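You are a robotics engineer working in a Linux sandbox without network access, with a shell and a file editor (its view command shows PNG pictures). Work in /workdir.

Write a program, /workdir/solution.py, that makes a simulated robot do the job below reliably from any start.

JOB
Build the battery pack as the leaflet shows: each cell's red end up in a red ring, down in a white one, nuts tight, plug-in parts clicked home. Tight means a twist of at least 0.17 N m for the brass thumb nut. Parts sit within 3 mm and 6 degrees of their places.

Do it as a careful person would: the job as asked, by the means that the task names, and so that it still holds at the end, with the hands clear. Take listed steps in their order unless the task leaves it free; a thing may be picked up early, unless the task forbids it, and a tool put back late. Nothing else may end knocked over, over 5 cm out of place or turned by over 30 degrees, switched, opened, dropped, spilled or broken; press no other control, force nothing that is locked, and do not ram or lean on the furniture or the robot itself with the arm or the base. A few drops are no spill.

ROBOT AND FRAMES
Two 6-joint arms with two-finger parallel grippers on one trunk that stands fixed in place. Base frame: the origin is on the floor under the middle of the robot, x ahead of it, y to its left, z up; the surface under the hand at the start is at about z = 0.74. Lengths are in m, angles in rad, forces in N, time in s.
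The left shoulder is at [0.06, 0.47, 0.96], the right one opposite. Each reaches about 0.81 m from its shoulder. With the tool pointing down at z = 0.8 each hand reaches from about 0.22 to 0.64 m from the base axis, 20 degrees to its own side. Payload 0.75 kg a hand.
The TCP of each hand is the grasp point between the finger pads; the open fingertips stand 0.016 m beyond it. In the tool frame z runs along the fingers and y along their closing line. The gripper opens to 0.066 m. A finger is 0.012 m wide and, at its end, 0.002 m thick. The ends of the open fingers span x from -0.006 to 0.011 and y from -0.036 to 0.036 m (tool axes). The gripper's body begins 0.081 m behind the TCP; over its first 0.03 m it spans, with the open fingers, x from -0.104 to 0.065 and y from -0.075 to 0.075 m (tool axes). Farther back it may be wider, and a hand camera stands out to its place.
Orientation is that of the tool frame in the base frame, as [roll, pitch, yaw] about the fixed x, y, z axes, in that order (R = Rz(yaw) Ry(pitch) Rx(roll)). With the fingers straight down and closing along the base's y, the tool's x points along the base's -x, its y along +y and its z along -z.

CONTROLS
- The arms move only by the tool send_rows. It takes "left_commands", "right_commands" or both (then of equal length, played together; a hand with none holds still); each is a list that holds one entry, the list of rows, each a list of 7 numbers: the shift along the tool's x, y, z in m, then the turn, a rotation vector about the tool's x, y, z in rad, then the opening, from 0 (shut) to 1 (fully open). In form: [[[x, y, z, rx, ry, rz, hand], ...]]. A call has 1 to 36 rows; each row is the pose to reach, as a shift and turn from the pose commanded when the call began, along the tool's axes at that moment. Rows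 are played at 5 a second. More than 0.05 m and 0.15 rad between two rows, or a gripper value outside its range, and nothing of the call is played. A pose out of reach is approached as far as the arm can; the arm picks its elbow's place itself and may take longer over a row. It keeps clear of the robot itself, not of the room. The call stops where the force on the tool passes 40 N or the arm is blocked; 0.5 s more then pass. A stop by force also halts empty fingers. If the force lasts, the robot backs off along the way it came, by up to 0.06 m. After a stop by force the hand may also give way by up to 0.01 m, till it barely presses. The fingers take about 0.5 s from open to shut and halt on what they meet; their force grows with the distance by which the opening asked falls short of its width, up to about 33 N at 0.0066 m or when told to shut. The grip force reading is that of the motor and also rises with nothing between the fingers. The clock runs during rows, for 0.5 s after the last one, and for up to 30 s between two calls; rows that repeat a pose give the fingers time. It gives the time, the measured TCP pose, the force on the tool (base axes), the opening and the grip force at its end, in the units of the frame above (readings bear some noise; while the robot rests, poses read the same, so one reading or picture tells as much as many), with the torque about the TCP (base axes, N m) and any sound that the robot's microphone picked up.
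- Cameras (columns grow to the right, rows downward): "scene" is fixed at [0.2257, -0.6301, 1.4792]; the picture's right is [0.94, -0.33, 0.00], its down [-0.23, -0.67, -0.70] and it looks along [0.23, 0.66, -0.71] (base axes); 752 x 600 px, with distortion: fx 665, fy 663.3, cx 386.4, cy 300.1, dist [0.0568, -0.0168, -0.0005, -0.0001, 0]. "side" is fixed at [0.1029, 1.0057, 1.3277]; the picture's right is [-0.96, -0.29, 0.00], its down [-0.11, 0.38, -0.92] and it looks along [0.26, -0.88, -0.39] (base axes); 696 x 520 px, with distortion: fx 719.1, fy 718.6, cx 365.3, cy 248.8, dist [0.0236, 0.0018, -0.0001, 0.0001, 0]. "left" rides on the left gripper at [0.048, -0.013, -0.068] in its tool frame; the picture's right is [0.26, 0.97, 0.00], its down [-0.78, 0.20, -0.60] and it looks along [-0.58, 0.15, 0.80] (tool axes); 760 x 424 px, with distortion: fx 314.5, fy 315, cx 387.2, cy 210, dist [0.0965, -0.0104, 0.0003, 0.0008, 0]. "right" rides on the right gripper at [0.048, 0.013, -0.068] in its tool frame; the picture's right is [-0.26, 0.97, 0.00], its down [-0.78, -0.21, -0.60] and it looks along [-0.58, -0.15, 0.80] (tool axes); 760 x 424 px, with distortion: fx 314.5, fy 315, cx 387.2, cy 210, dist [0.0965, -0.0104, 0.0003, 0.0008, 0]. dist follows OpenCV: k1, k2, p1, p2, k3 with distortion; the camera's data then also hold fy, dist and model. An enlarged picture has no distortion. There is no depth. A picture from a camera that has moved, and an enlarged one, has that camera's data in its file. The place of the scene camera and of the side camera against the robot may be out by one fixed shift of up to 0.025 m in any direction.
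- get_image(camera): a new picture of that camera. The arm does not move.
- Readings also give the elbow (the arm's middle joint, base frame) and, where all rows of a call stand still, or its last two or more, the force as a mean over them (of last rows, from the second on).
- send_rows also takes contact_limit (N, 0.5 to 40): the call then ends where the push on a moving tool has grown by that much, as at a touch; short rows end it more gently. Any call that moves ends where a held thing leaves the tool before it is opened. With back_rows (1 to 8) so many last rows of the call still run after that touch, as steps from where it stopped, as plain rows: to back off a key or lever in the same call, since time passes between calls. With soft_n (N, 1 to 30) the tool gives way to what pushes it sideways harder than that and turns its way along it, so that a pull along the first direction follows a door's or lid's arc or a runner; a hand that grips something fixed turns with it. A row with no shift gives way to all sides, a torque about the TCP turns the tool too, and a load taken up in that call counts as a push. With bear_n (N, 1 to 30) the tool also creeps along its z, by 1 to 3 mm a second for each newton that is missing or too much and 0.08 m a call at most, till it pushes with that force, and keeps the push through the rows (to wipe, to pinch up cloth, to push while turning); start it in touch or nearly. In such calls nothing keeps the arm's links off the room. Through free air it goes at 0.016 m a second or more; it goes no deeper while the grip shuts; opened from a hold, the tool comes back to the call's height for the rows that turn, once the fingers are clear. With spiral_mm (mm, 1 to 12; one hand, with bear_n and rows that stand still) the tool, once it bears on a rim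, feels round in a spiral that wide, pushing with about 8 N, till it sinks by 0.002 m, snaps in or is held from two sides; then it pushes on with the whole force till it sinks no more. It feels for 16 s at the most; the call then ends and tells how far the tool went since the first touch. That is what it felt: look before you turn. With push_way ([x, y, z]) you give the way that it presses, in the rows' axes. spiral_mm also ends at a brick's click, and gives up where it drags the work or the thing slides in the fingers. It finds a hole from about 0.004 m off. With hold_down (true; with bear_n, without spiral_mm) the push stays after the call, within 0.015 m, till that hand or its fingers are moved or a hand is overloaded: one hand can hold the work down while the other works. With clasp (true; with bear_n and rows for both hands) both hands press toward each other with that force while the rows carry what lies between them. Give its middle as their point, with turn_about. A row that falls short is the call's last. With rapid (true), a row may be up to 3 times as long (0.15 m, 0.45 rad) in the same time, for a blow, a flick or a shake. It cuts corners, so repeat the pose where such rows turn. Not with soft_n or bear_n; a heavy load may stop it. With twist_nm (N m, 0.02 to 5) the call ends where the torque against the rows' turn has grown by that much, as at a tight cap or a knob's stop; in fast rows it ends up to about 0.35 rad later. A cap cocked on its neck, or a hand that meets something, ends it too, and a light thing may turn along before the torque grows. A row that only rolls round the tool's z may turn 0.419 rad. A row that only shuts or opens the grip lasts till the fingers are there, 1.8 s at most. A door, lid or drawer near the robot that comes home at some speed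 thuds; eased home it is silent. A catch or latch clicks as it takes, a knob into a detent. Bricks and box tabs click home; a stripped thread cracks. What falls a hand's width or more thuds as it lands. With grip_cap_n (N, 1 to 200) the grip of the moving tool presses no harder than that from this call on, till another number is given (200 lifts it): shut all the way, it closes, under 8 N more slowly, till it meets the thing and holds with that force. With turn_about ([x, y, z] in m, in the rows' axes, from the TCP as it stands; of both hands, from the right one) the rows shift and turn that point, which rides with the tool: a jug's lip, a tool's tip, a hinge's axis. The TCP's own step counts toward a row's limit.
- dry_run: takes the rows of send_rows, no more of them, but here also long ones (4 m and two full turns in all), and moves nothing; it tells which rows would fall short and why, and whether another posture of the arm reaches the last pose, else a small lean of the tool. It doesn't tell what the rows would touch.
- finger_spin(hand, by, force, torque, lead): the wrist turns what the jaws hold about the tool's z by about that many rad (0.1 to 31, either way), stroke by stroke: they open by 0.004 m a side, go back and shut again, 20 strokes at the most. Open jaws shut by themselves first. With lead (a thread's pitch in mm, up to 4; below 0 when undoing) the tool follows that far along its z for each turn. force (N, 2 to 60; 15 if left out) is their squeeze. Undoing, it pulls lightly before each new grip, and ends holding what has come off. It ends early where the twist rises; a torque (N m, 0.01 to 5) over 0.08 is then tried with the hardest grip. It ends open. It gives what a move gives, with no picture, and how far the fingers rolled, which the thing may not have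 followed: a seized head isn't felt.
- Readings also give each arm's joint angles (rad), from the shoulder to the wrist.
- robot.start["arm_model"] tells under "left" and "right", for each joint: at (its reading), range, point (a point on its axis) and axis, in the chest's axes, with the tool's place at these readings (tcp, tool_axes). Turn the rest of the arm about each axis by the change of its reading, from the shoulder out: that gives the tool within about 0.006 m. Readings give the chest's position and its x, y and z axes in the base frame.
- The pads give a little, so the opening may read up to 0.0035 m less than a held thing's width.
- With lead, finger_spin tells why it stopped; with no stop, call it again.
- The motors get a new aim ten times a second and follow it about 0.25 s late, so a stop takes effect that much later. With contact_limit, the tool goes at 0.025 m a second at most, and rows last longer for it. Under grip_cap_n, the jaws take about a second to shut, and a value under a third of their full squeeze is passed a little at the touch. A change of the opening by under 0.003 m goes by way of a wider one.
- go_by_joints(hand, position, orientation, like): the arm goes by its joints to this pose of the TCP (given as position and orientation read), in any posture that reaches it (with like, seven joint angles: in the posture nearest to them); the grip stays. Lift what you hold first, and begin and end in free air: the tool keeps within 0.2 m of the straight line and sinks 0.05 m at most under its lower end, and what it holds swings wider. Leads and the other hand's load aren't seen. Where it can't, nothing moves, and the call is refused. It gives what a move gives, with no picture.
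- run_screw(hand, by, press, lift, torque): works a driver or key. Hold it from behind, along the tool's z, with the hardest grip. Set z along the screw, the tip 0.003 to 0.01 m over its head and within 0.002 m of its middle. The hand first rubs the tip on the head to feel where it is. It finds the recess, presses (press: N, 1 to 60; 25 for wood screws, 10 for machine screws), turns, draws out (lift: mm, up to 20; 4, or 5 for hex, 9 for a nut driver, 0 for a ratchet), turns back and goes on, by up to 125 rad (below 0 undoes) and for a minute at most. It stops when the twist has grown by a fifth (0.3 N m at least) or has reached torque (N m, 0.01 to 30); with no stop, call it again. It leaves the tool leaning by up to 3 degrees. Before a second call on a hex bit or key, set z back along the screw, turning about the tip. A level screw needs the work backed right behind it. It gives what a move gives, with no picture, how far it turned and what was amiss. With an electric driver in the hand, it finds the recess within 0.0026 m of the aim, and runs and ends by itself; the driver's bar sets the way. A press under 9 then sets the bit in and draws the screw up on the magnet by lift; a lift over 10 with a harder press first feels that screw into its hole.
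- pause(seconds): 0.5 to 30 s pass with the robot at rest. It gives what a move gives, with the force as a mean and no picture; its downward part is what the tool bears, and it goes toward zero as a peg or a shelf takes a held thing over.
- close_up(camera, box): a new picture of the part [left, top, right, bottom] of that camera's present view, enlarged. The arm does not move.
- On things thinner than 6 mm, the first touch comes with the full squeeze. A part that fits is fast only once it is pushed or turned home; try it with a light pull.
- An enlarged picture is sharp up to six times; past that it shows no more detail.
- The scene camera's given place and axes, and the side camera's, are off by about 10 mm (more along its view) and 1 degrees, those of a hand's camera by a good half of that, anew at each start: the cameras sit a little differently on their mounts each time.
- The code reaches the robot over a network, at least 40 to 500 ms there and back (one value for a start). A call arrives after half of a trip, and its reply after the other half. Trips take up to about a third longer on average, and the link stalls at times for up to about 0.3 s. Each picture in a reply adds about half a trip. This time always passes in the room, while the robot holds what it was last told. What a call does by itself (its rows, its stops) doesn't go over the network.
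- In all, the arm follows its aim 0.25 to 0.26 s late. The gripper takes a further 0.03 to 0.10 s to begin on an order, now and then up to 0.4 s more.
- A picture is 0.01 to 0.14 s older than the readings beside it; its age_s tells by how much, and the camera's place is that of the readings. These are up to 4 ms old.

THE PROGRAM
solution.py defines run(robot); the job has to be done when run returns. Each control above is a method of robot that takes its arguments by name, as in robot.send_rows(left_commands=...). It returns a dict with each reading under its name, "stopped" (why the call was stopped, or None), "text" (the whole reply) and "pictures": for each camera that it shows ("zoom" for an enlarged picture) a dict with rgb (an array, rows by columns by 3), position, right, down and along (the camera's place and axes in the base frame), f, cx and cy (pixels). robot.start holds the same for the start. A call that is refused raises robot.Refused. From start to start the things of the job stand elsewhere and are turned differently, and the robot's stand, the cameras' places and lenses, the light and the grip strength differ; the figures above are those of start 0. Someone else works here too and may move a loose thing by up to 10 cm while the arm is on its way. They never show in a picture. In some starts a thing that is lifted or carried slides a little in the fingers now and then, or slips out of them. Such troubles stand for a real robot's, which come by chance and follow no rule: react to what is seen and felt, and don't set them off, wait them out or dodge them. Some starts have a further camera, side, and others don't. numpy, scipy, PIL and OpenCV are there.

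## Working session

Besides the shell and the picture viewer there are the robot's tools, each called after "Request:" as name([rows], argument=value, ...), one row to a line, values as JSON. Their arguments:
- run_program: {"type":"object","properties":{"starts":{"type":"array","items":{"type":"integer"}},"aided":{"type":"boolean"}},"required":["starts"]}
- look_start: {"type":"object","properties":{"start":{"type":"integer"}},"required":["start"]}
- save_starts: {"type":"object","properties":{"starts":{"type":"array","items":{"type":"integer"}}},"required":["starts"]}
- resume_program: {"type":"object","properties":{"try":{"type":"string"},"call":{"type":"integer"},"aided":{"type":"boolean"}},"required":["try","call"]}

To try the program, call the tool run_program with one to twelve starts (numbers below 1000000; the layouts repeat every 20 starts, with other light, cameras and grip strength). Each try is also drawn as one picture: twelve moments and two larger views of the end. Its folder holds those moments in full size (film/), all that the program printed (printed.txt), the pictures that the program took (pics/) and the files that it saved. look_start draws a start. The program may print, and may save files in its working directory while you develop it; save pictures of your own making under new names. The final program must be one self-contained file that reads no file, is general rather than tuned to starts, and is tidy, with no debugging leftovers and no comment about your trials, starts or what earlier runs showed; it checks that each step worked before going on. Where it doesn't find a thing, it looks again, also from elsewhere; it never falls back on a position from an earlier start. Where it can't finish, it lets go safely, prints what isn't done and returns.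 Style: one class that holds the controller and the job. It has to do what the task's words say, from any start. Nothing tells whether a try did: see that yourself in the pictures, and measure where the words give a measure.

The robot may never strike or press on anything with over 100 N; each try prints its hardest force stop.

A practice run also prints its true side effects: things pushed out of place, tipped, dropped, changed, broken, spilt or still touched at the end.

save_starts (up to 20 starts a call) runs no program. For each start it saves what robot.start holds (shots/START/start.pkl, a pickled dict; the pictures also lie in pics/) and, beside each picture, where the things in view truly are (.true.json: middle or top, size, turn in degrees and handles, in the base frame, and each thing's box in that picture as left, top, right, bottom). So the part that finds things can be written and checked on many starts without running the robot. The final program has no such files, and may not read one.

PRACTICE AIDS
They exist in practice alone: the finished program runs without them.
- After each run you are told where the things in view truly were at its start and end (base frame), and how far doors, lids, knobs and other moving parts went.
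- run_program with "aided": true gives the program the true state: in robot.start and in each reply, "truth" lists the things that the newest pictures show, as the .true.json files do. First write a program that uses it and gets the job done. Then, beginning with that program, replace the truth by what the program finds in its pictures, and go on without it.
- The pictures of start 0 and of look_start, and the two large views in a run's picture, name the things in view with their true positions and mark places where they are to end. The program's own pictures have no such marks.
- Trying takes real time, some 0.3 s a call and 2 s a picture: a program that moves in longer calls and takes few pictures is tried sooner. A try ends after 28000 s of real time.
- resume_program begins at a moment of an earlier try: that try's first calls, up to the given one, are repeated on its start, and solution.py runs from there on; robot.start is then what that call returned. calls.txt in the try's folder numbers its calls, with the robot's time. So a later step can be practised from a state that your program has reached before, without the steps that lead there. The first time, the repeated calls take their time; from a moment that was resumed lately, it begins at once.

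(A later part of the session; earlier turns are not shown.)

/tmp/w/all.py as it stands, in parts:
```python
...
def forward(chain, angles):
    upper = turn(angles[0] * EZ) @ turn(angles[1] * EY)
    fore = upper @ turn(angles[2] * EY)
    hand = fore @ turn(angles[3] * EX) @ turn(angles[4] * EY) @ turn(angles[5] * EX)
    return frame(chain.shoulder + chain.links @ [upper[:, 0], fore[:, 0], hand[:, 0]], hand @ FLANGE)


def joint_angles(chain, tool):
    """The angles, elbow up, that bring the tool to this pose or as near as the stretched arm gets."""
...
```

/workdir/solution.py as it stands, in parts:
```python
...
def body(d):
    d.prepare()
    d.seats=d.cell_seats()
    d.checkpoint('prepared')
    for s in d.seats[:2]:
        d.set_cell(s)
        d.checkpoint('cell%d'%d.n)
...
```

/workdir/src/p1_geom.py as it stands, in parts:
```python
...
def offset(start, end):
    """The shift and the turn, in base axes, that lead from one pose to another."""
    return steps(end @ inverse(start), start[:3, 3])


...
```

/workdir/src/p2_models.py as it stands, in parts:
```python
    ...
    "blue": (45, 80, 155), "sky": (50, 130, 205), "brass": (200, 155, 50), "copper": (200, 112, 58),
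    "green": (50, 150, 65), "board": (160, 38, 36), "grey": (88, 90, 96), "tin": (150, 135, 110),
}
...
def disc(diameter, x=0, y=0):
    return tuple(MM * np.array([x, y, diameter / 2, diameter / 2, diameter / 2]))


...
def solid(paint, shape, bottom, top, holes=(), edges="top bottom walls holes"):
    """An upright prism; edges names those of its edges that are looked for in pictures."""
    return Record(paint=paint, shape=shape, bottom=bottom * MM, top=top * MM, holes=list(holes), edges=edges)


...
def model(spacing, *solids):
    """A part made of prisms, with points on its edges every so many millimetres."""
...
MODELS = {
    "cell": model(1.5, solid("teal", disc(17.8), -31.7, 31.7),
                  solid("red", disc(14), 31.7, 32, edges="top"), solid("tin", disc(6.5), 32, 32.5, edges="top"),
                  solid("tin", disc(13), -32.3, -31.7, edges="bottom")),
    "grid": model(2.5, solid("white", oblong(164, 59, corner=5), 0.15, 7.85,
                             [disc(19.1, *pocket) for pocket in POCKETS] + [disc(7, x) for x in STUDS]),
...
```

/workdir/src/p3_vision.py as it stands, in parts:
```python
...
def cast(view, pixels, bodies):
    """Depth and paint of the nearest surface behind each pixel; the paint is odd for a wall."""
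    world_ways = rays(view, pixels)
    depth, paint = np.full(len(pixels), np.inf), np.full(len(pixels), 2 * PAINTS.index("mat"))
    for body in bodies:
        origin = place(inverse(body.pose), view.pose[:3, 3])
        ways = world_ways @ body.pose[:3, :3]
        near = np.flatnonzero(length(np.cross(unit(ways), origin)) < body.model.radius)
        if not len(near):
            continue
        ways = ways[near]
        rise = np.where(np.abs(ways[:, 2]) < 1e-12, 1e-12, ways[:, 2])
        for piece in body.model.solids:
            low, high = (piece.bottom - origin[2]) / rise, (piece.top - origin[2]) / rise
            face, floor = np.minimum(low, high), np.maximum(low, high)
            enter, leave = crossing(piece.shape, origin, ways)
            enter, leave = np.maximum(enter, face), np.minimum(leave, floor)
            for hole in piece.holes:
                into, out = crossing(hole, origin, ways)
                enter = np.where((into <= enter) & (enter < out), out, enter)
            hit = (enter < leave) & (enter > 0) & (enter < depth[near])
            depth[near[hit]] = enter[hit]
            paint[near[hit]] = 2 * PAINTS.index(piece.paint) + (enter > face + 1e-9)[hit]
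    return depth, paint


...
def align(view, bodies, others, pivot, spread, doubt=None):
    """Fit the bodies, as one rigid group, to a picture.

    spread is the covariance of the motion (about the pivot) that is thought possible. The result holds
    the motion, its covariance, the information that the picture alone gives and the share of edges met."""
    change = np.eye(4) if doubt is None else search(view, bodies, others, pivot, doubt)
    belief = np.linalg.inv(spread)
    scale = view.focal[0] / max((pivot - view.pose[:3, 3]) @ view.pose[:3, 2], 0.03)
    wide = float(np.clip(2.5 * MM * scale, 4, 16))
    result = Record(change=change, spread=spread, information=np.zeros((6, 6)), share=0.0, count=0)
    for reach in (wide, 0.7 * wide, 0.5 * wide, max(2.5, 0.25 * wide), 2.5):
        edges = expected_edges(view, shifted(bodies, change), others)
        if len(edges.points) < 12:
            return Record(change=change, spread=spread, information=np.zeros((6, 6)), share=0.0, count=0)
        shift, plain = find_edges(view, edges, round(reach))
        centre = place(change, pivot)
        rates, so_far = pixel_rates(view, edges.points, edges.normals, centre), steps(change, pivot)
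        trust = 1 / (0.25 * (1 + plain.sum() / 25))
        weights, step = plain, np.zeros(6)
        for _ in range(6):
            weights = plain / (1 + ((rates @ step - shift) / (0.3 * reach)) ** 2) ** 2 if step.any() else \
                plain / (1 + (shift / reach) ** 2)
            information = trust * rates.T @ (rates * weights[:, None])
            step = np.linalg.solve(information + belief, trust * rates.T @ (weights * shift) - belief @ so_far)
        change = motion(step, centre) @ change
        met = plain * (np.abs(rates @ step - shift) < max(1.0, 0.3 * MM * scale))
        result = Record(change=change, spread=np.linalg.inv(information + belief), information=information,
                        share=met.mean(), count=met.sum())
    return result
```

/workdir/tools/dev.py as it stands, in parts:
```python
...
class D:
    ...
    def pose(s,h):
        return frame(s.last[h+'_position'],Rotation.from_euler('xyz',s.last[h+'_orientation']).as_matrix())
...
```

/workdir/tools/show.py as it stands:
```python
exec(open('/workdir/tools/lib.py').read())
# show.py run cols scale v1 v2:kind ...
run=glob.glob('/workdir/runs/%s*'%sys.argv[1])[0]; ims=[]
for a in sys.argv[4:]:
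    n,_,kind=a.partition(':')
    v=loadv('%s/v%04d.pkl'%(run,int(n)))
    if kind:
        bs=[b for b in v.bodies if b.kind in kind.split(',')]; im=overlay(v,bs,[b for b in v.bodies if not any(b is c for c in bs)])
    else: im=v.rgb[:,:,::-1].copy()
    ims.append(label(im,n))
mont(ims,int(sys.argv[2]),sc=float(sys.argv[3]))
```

View /workdir/v/m.png

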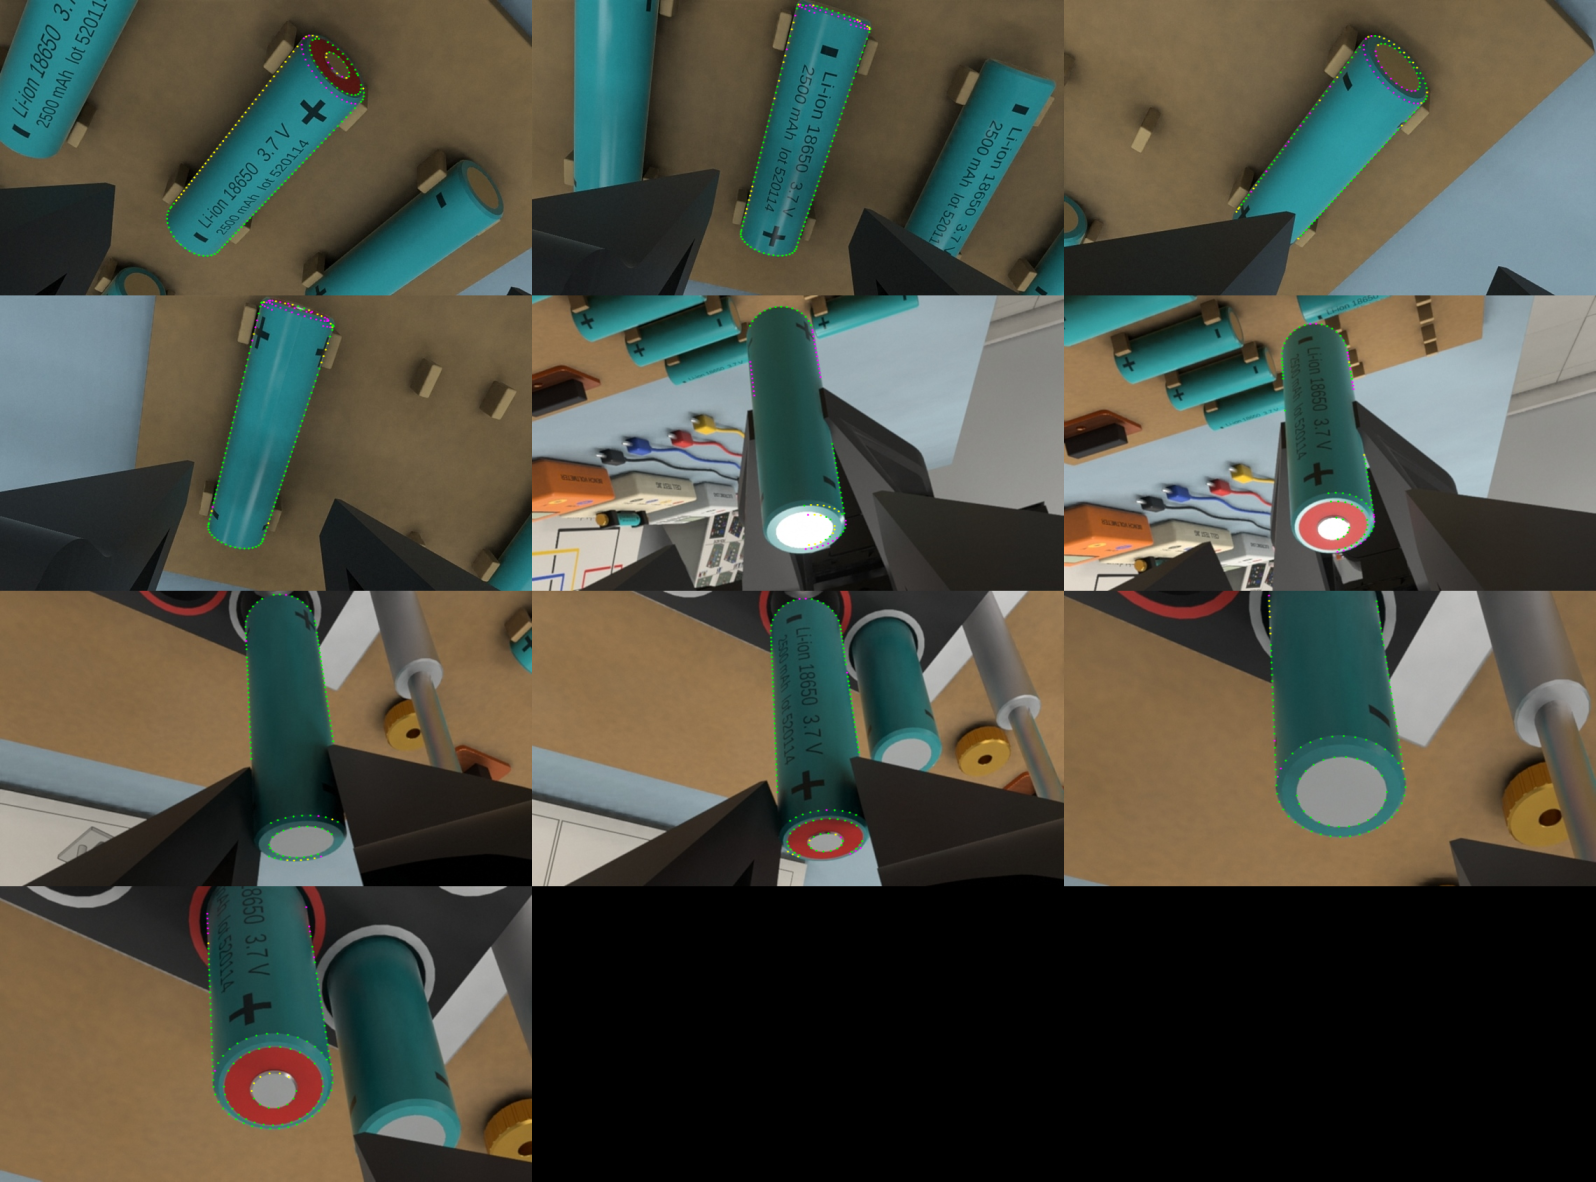

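```bash
cd /workdir && python3 - <<'E'
s=open('src/p2_models.py').read()
a=s.index('    "cell": model'); b=s.index('    "grid": model')
s=s[:a]+'''    "cell": model(1.5, solid("teal", disc(18.25), -31.5, 31.5),
                  solid("red", disc(15), 31.5, 32.3, edges="top"), solid("steel", disc(6.8), 32.3, 32.8, edges="top"),
                  solid("steel", disc(12.7), -32.2, -31.5, edges="bottom")),
'''+s[b:]
s=s.replace(', "tin": (150, 135, 110)','')
open('src/p2_models.py','w').write(s)
s=open('src/p3_vision.py').read()
s=s.replace("+ (enter > face + 1e-9)[hit]","+ (enter > face + 1e-9)[hit] * (abs(body.pose[2, 2]) > 0.7)")
s=s.replace("the paint is odd for a wall.","the paint is odd for an upright wall.")
s=s.replace('''    for reach in (wide, 0.7 * wide, 0.5 * wide, max(2.5, 0.25 * wide), 2.5):
''','''    for reach in (wide, wide, 0.7 * wide, 0.7 * wide, 0.5 * wide, max(2.5, 0.25 * wide), 2.5):
''')
open('src/p3_vision.py','w').write(s)
E
cat > tools/tr.py <<'E'
exec(open('/workdir/tools/lib.py').read())
np.set_printoptions(precision=0,suppress=True,linewidth=200,formatter={'float':lambda x:'%4.0f'%x})
run=glob.glob('/workdir/runs/%s*'%sys.argv[1])[0]
T=pickle.load(open(run+'/trace.pkl','rb')); cp=pickle.load(open(run+'/cp_end.pkl','rb')); prev={}
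for t in T:
    ch=cp[t['side']].chain; c=joint_angles(ch,t['sent']); p=prev.get(t['side'],c); prev[t['side']]=c
    if int(sys.argv[2])<=t['n']<=int(sys.argv[3]):
        print(t['n'],t['side'][0],'want',(t['path'][-1]-t['start'])*1e3,'dcmd',(c-p)*1e3,'got',(t['end']-t['start'])*1e3,'lead',(c-t['end'])*1e3)
E
python3 tools/tr.py 010 143 161; python3 tools/tr.py 010 115 122
```

```text
144 l want [   5   37   -4   -3  -35    1] dcmd [  10   34    1   -8  -45    8] got [   7   34   -7   -3  -34    6] lead [   5   -4  -10   -6   -4    4]
145 l want [  -2    8    4   -1   -8   -5] dcmd [  -5    8    4   -1   -8   -5] got [  -0    4    2   -1  -18   -1] lead [   0    0   -8   -6    5   -0]
146 l want [  -2    5    2    0    8   -4] dcmd [  -2    5    2    0    8   -4] got [   1    7    0   -4    1   -1] lead [  -2   -2   -7   -2   13   -3]
147 l want [  -2   -1    1    2    6   -1] dcmd [  -2   -1    1    2    6   -1] got [   0    3    0   -2   14    1] lead [  -4   -6   -6    3    4   -6]
148 l want [  -1   -3   -1    4   -6   -1] dcmd [  -1   -3   -1    4   -6   -1] got [  -0   -0    0    2   -2   -3] lead [  -5   -8   -6    5    0   -3]
149 l want [  -2   -3   -0    3   -4    1] dcmd [  -2   -3   -0    3   -4    1] got [  -1    1   -1    2    2   -1] lead [  -6  -12   -6    6   -6   -1]
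150 l want [  -1   -3   -0    1   -5    1] dcmd [  -1   -3   -0    1   -5    1] got [  -8   -1    0    9   -4   -9] lead [   0  -14   -6   -2   -7    8]
151 l want [   4   -2    0   -3   -2    5] dcmd [   7   -2    0   -3   -2    5] got [   4    0   -0   -4   -9   10] lead [   3  -17   -6   -1   -0    3]
152 l want [   1   -3    1   -2    6   -3] dcmd [   1   -3    1   -2    6   -3] got [   0   -0   -0    0    0    0] lead [   4  -20   -4   -3    5   -0]
153 l want [   1   42    7   -3  -46   -2] dcmd [   1   42    7   -3  -46   -2] got [   3   30   -0   -6  -33    4] lead [   2   -7    3    0   -8   -6]
154 l want [  -2   17    7    3  -19   -5] dcmd [  -5   17    7    3  -19   -5] got [  -1   13   13   -1  -31   -0] lead [  -2   -3   -3    4    4  -11]
155 l want [  -1    7   -2    2    0   -3] dcmd [  -1    7   -2    2    0   -3] got [  -1    7    1    2   -1  -12] lead [  -1   -3   -6    3    5   -2]
156 l want [  -0    1   -3    1    2    6] dcmd [  -0    1   -3    1    2    6] got [   0    3   -2    4    3    2] lead [  -2   -6   -7    0    4    2]
157 l want [  -1   -2   -2   -1    0    3] dcmd [  -1   -2   -2   -1    0    3] got [  -1    0   -0   -1    2    2] lead [  -2   -7   -9   -1    2    3]
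158 l want [  -0   -2   -2   -1   -1    2] dcmd [  -0   -2   -2   -1   -1    2] got [  -1    0   -3    3    4   -2] lead [  -1   -9   -8   -5   -3    6]
159 l want [   1   -1   -1   -3   -2    2] dcmd [   1   -1   -1   -3   -2    2] got [   0   -1    1   -5   -3    3] lead [  -1  -10  -11   -2   -3    5]
160 l want [   1   -1   -2    0   -1    2] dcmd [   4   -1   -2    0   -1    2] got [   1   -0   -6    3    3    2] lead [   2  -10   -6   -4   -7    5]
161 l want [  -0    1    2   -1    1   -1] dcmd [  -0    1    2   -1    1   -1] got [   1    0    0   -3   -1    3] lead [   1  -10   -5   -3   -5    1]
115 r want [  57   46  -82    9  -60   51] dcmd [  56   63  -89    8  -60   54] got [  55   43  -84    7  -62   61] lead [   4   -6  -10   10    2   -4]
116 r want [   2    5    1   -0    1   -9] dcmd [   2    5    1   -0    1   -9] got [   2    5    1    7    1  -16] lead [   4   -7  -10    3    1    3]
117 r want [  35   50  -60   16  -25   11] dcmd [  35   50  -60   16  -25   11] got [  37   48  -55   14  -24    9] lead [   2   -5  -15    4    1    5]
118 r want [  -1    5   -5    6   -3   -3] dcmd [  -4    5   -5    6   -3   -3] got [  -0    8   -8    1    1    4] lead [  -1   -8  -12    9   -3   -2]
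119 r want [  -2   -1    1    1    0   -4] dcmd [  -2   -1    1    1    0   -4] got [  -2    1   -2    3   -0   -2] lead [  -2  -10   -9    7   -2   -4]
120 r want [  -1   -2    3   -2    2   -3] dcmd [  -1   -2    3   -2    2   -3] got [  -3    1   -1   -3    2    1] lead [   1  -13   -4    8   -2   -8]
121 r want [   2   -2    3   -1    1   -3] dcmd [   5   -2    3   -1    1   -3] got [   4   -2    3    4   -6  -13] lead [   2  -14   -4    3    4    3]
122 r want [  -1   -2    2   -1    4    6] dcmd [  -1   -2    2   -1    4    6] got [  -1    2   -3   -5    7   12] lead [   3  -17    1    8    1   -3]
```

```bash
cd /workdir && grep "seen\|cal " runs/010_start12/log.txt | cut -c1-120; python3 tools/show.py 010 4 .5 38 40 43 46 48 50 52 54 56 58 60 62 64 66 68 70
```

```text
7 t8 cal right 0.89 [-3.6  1.1 -2.8 -2.7 -0.4  0.2]
9 t14 cal right 0.22 [-12.5 -20.    5.7  -1.7  -1.9  -1.5]
11 t18 cal right 0.72 [-12.9  15.5   6.4  -0.5  -2.5  -0.6]
13 t22 cal right 0.91 [-0.1  0.5 -0.4  0.3  0.6  0.1]
15 t26 cal right 0.84 [-0.3 -0.7 -1.5 -0.1  0.1 -0.1]
17 t32 cal right 0.9 [ 0.3  0.6  1.3  0.1  0.  -0.1]
19 t36 cal right 0.8 [-1.   0.1 -0.2  0.  -0.  -0.1]
21 t39 cal right 0.85 [-0.4  0.3 -0.  -0.   0.1 -0. ]
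23 t44 cal right 0.88 [-0.4  0.1 -0.  -0.   0.2 -0. ]
26 t50 cal left 0.83 [ -5.9 -16.3  15.5  -4.3   0.4   0.9]
28 t55 cal left 0.85 [-2.2 -1.9 -3.5  0.1  0.7 -0.1]
30 t59 cal left 0.84 [-0.2 -0.1  0.9  0.  -0.   0. ]
32 t63 cal left 0.9 [-0.3  0.3  0.3  0.1  0.1  0. ]
34 t68 cal left 0.76 [-0.6  0.2  0.6 -0.1  0.1  0.1]
36 t71 cal left 0.86 [-0.   0.8  0.8 -0.  -0.   0. ]
40 t79 seen nut [613.7  81.6 745.5] 135 [np.float64(0.78)]
40 t79 seen fuse [ 574.  -206.3  750. ] -176 [np.float64(0.85)]
43 t88 seen nut [559.2  81.7 745.1] -90 [np.float64(0.98)]
43 t88 seen board [ 574.6 -327.8  759.9] -1 [np.float64(0.21), np.float64(0.59)]
46 t95 seen cell [477.6 248.4 755. ] -90 [np.float64(0.84)]
46 t95 seen cell [477.1 198.2 755. ] -90 [np.float64(0.86)]
46 t95 seen cell [477.4 148.  755. ] -90 [np.float64(0.83)]
46 t95 seen plate [587.5 228.8 745.7] 0 [np.float64(0.97)]
48 t98 seen cell [377.1 248.  754.8] -90 [np.float64(0.85)]
48 t98 seen cell [377.7 197.7 755.1] -90 [np.float64(0.85)]
48 t98 seen plate [587.7 143.7 745.6] 0 [np.float64(0.77)]
52 t104 seen cover [ 465.5 -292.4  756. ] 0 [np.float64(0.25), np.float64(0.36)]
52 t104 seen probe [ 574.9 -259.2  747.7] -90 [np.float64(0.63)]
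54 t107 seen grid [ 369.4 -269.7  756.5] -180 [np.float64(0.91)]
54 t107 seen cover [ 464.4 -269.3  756.1] 0 [np.float64(0.64), np.float64(0.97)]
72 t135 seen cell [477.6  98.2 754.6] 91 [np.float64(0.8)]
```

View /workdir/v/m.png

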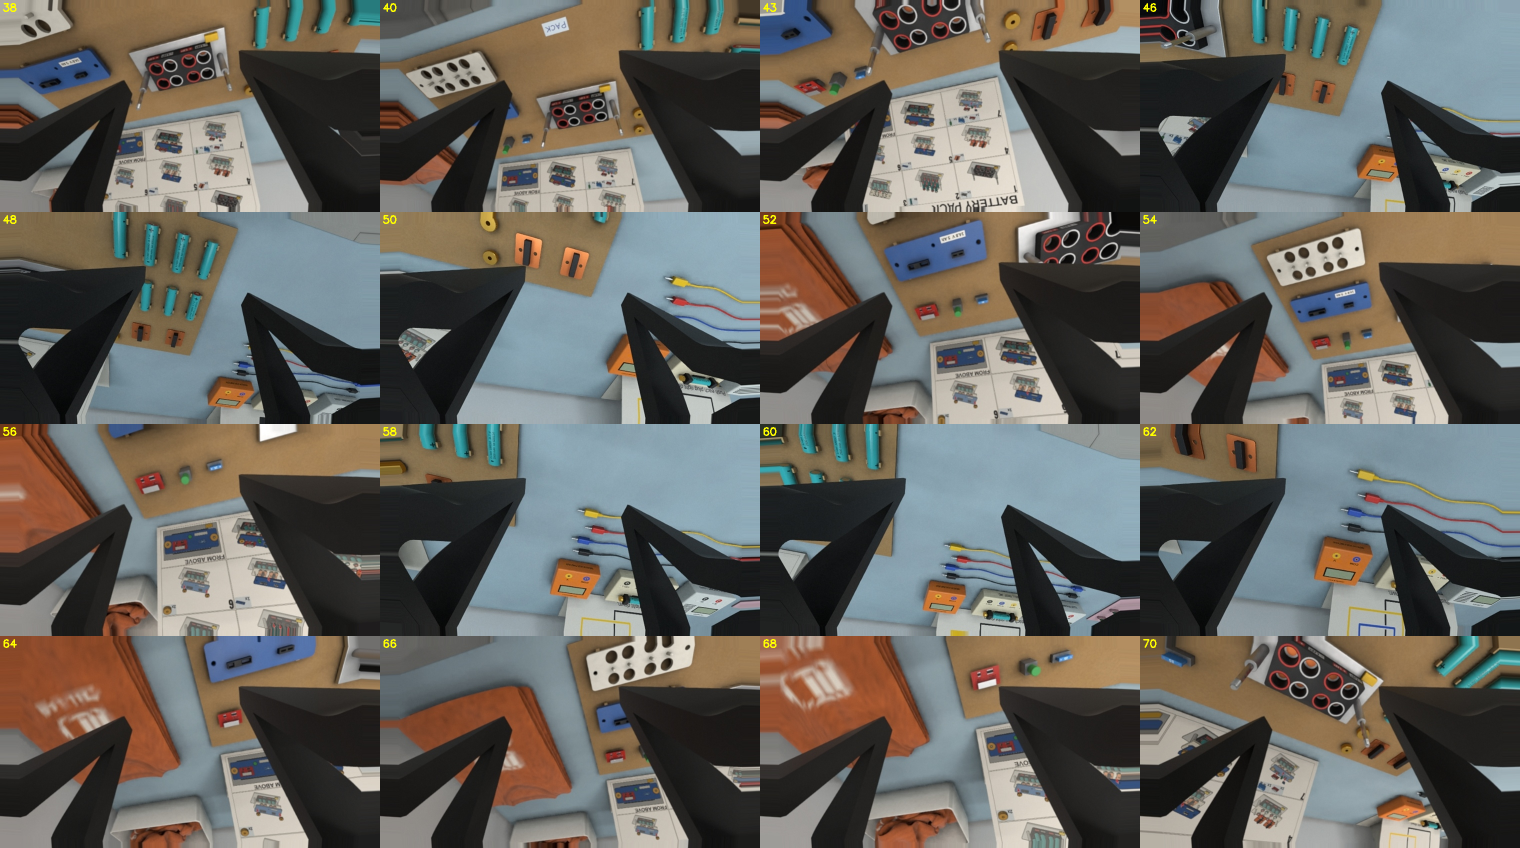

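```bash
cd /workdir && cat > /tmp/a.py <<'E'
exec(open('tools/lib.py').read())
run='runs/010_start12'
T=pickle.load(open(run+'/trace.pkl','rb')); cp=pickle.load(open(run+'/cp_end.pkl','rb'))
for side in('left','right'):
    R=[]
    for t in T:
        if t['side']!=side: continue
        ch=cp[side].chain; c=joint_angles(ch,t['sent']); P=forward(ch,t['end'])
        F,M=np.array(t['F']),np.array(t['M'])
        J=np.array([offset(P,forward(ch,t['end']+1e-4*e))/1e-4 for e in np.eye(6)])
        R.append(np.r_[(c-t['end'])*1e3,J@np.r_[F,M],(t['path'][-1]-t['start'])*1e3])
    R=np.array(R)
    for j in range(6):
        big=np.abs(R[:,12+j])>50
        print(side,j,'lead sd %.1f'%R[:,j].std(),'torque sd %.3f'%R[:,6+j].std(),'corr %.2f'%np.corrcoef(R[:,j],R[:,6+j])[0,1],'slope',np.polyfit(R[:,j],R[:,6+j],1).round(4),
          'after big +: lead %.1f(%.1f) tq %.3f(%.3f)  -: lead %.1f(%.1f) tq %.3f(%.3f)'%tuple(x for s in(1,-1) for k in (j,6+j) for x in (R[big&(s*R[:,12+j]>0),k].mean(),R[big&(s*R[:,12+j]>0),k].std())))
E
python3 /tmp/a.py
```

```text
left 0 lead sd 3.2 torque sd 0.466 corr -0.10 slope [-0.01 -0.08] after big +: lead 2.7(2.5) tq -0.140(0.658)  -: lead -1.2(2.7) tq -0.093(0.452)
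left 1 lead sd 11.1 torque sd 0.930 corr -0.42 slope [-0.04 -0.37] after big +: lead -5.7(4.6) tq 0.099(1.046)  -: lead -29.4(4.8) tq 0.687(0.965)
left 2 lead sd 8.9 torque sd 1.966 corr -0.85 slope [-0.19 -0.91] after big +: lead 1.8(5.8) tq -1.857(1.090)  -: lead -16.2(9.3) tq 2.382(1.285)
left 3 lead sd 4.4 torque sd 0.162 corr -0.05 slope [-0.    0.01] after big +: lead 4.8(3.9) tq -0.007(0.249)  -: lead -5.7(3.2) tq 0.080(0.253)
left 4 lead sd 5.8 torque sd 1.262 corr 0.19 slope [0.04 0.17] after big +: lead 4.2(5.3) tq 0.426(1.547)  -: lead -3.1(4.3) tq -0.503(1.405)
left 5 lead sd 4.9 torque sd 0.053 corr 0.05 slope [0.   0.01] after big +: lead 4.5(3.7) tq 0.007(0.051)  -: lead -2.9(3.8) tq 0.019(0.050)
right 0 lead sd 2.6 torque sd 0.612 corr -0.25 slope [-0.06  0.05] after big +: lead 1.4(3.2) tq -0.186(0.757)  -: lead -0.9(1.6) tq 0.035(0.505)
right 1 lead sd 12.2 torque sd 1.583 corr -0.30 slope [-0.04 -0.68] after big +: lead -4.7(5.7) tq 0.869(1.147)  -: lead -28.4(9.5) tq 0.525(0.900)
right 2 lead sd 10.3 torque sd 2.357 corr -0.71 slope [-0.16 -1.19] after big +: lead -0.3(5.5) tq -2.184(0.781)  -: lead -17.2(11.2) tq 3.019(1.116)
right 3 lead sd 5.2 torque sd 0.189 corr -0.38 slope [-0.01 -0.03] after big +: lead 9.5(6.0) tq -0.105(0.268)  -: lead -3.9(3.1) tq -0.001(0.137)
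right 4 lead sd 6.7 torque sd 1.741 corr 0.31 slope [0.08 0.25] after big +: lead 2.5(5.5) tq 1.047(2.087)  -: lead -3.2(6.6) tq -0.777(1.564)
right 5 lead sd 5.0 torque sd 0.047 corr 0.10 slope [ 0.   -0.01] after big +: lead 3.4(3.5) tq -0.009(0.039)  -: lead -4.5(6.1) tq -0.030(0.048)
```

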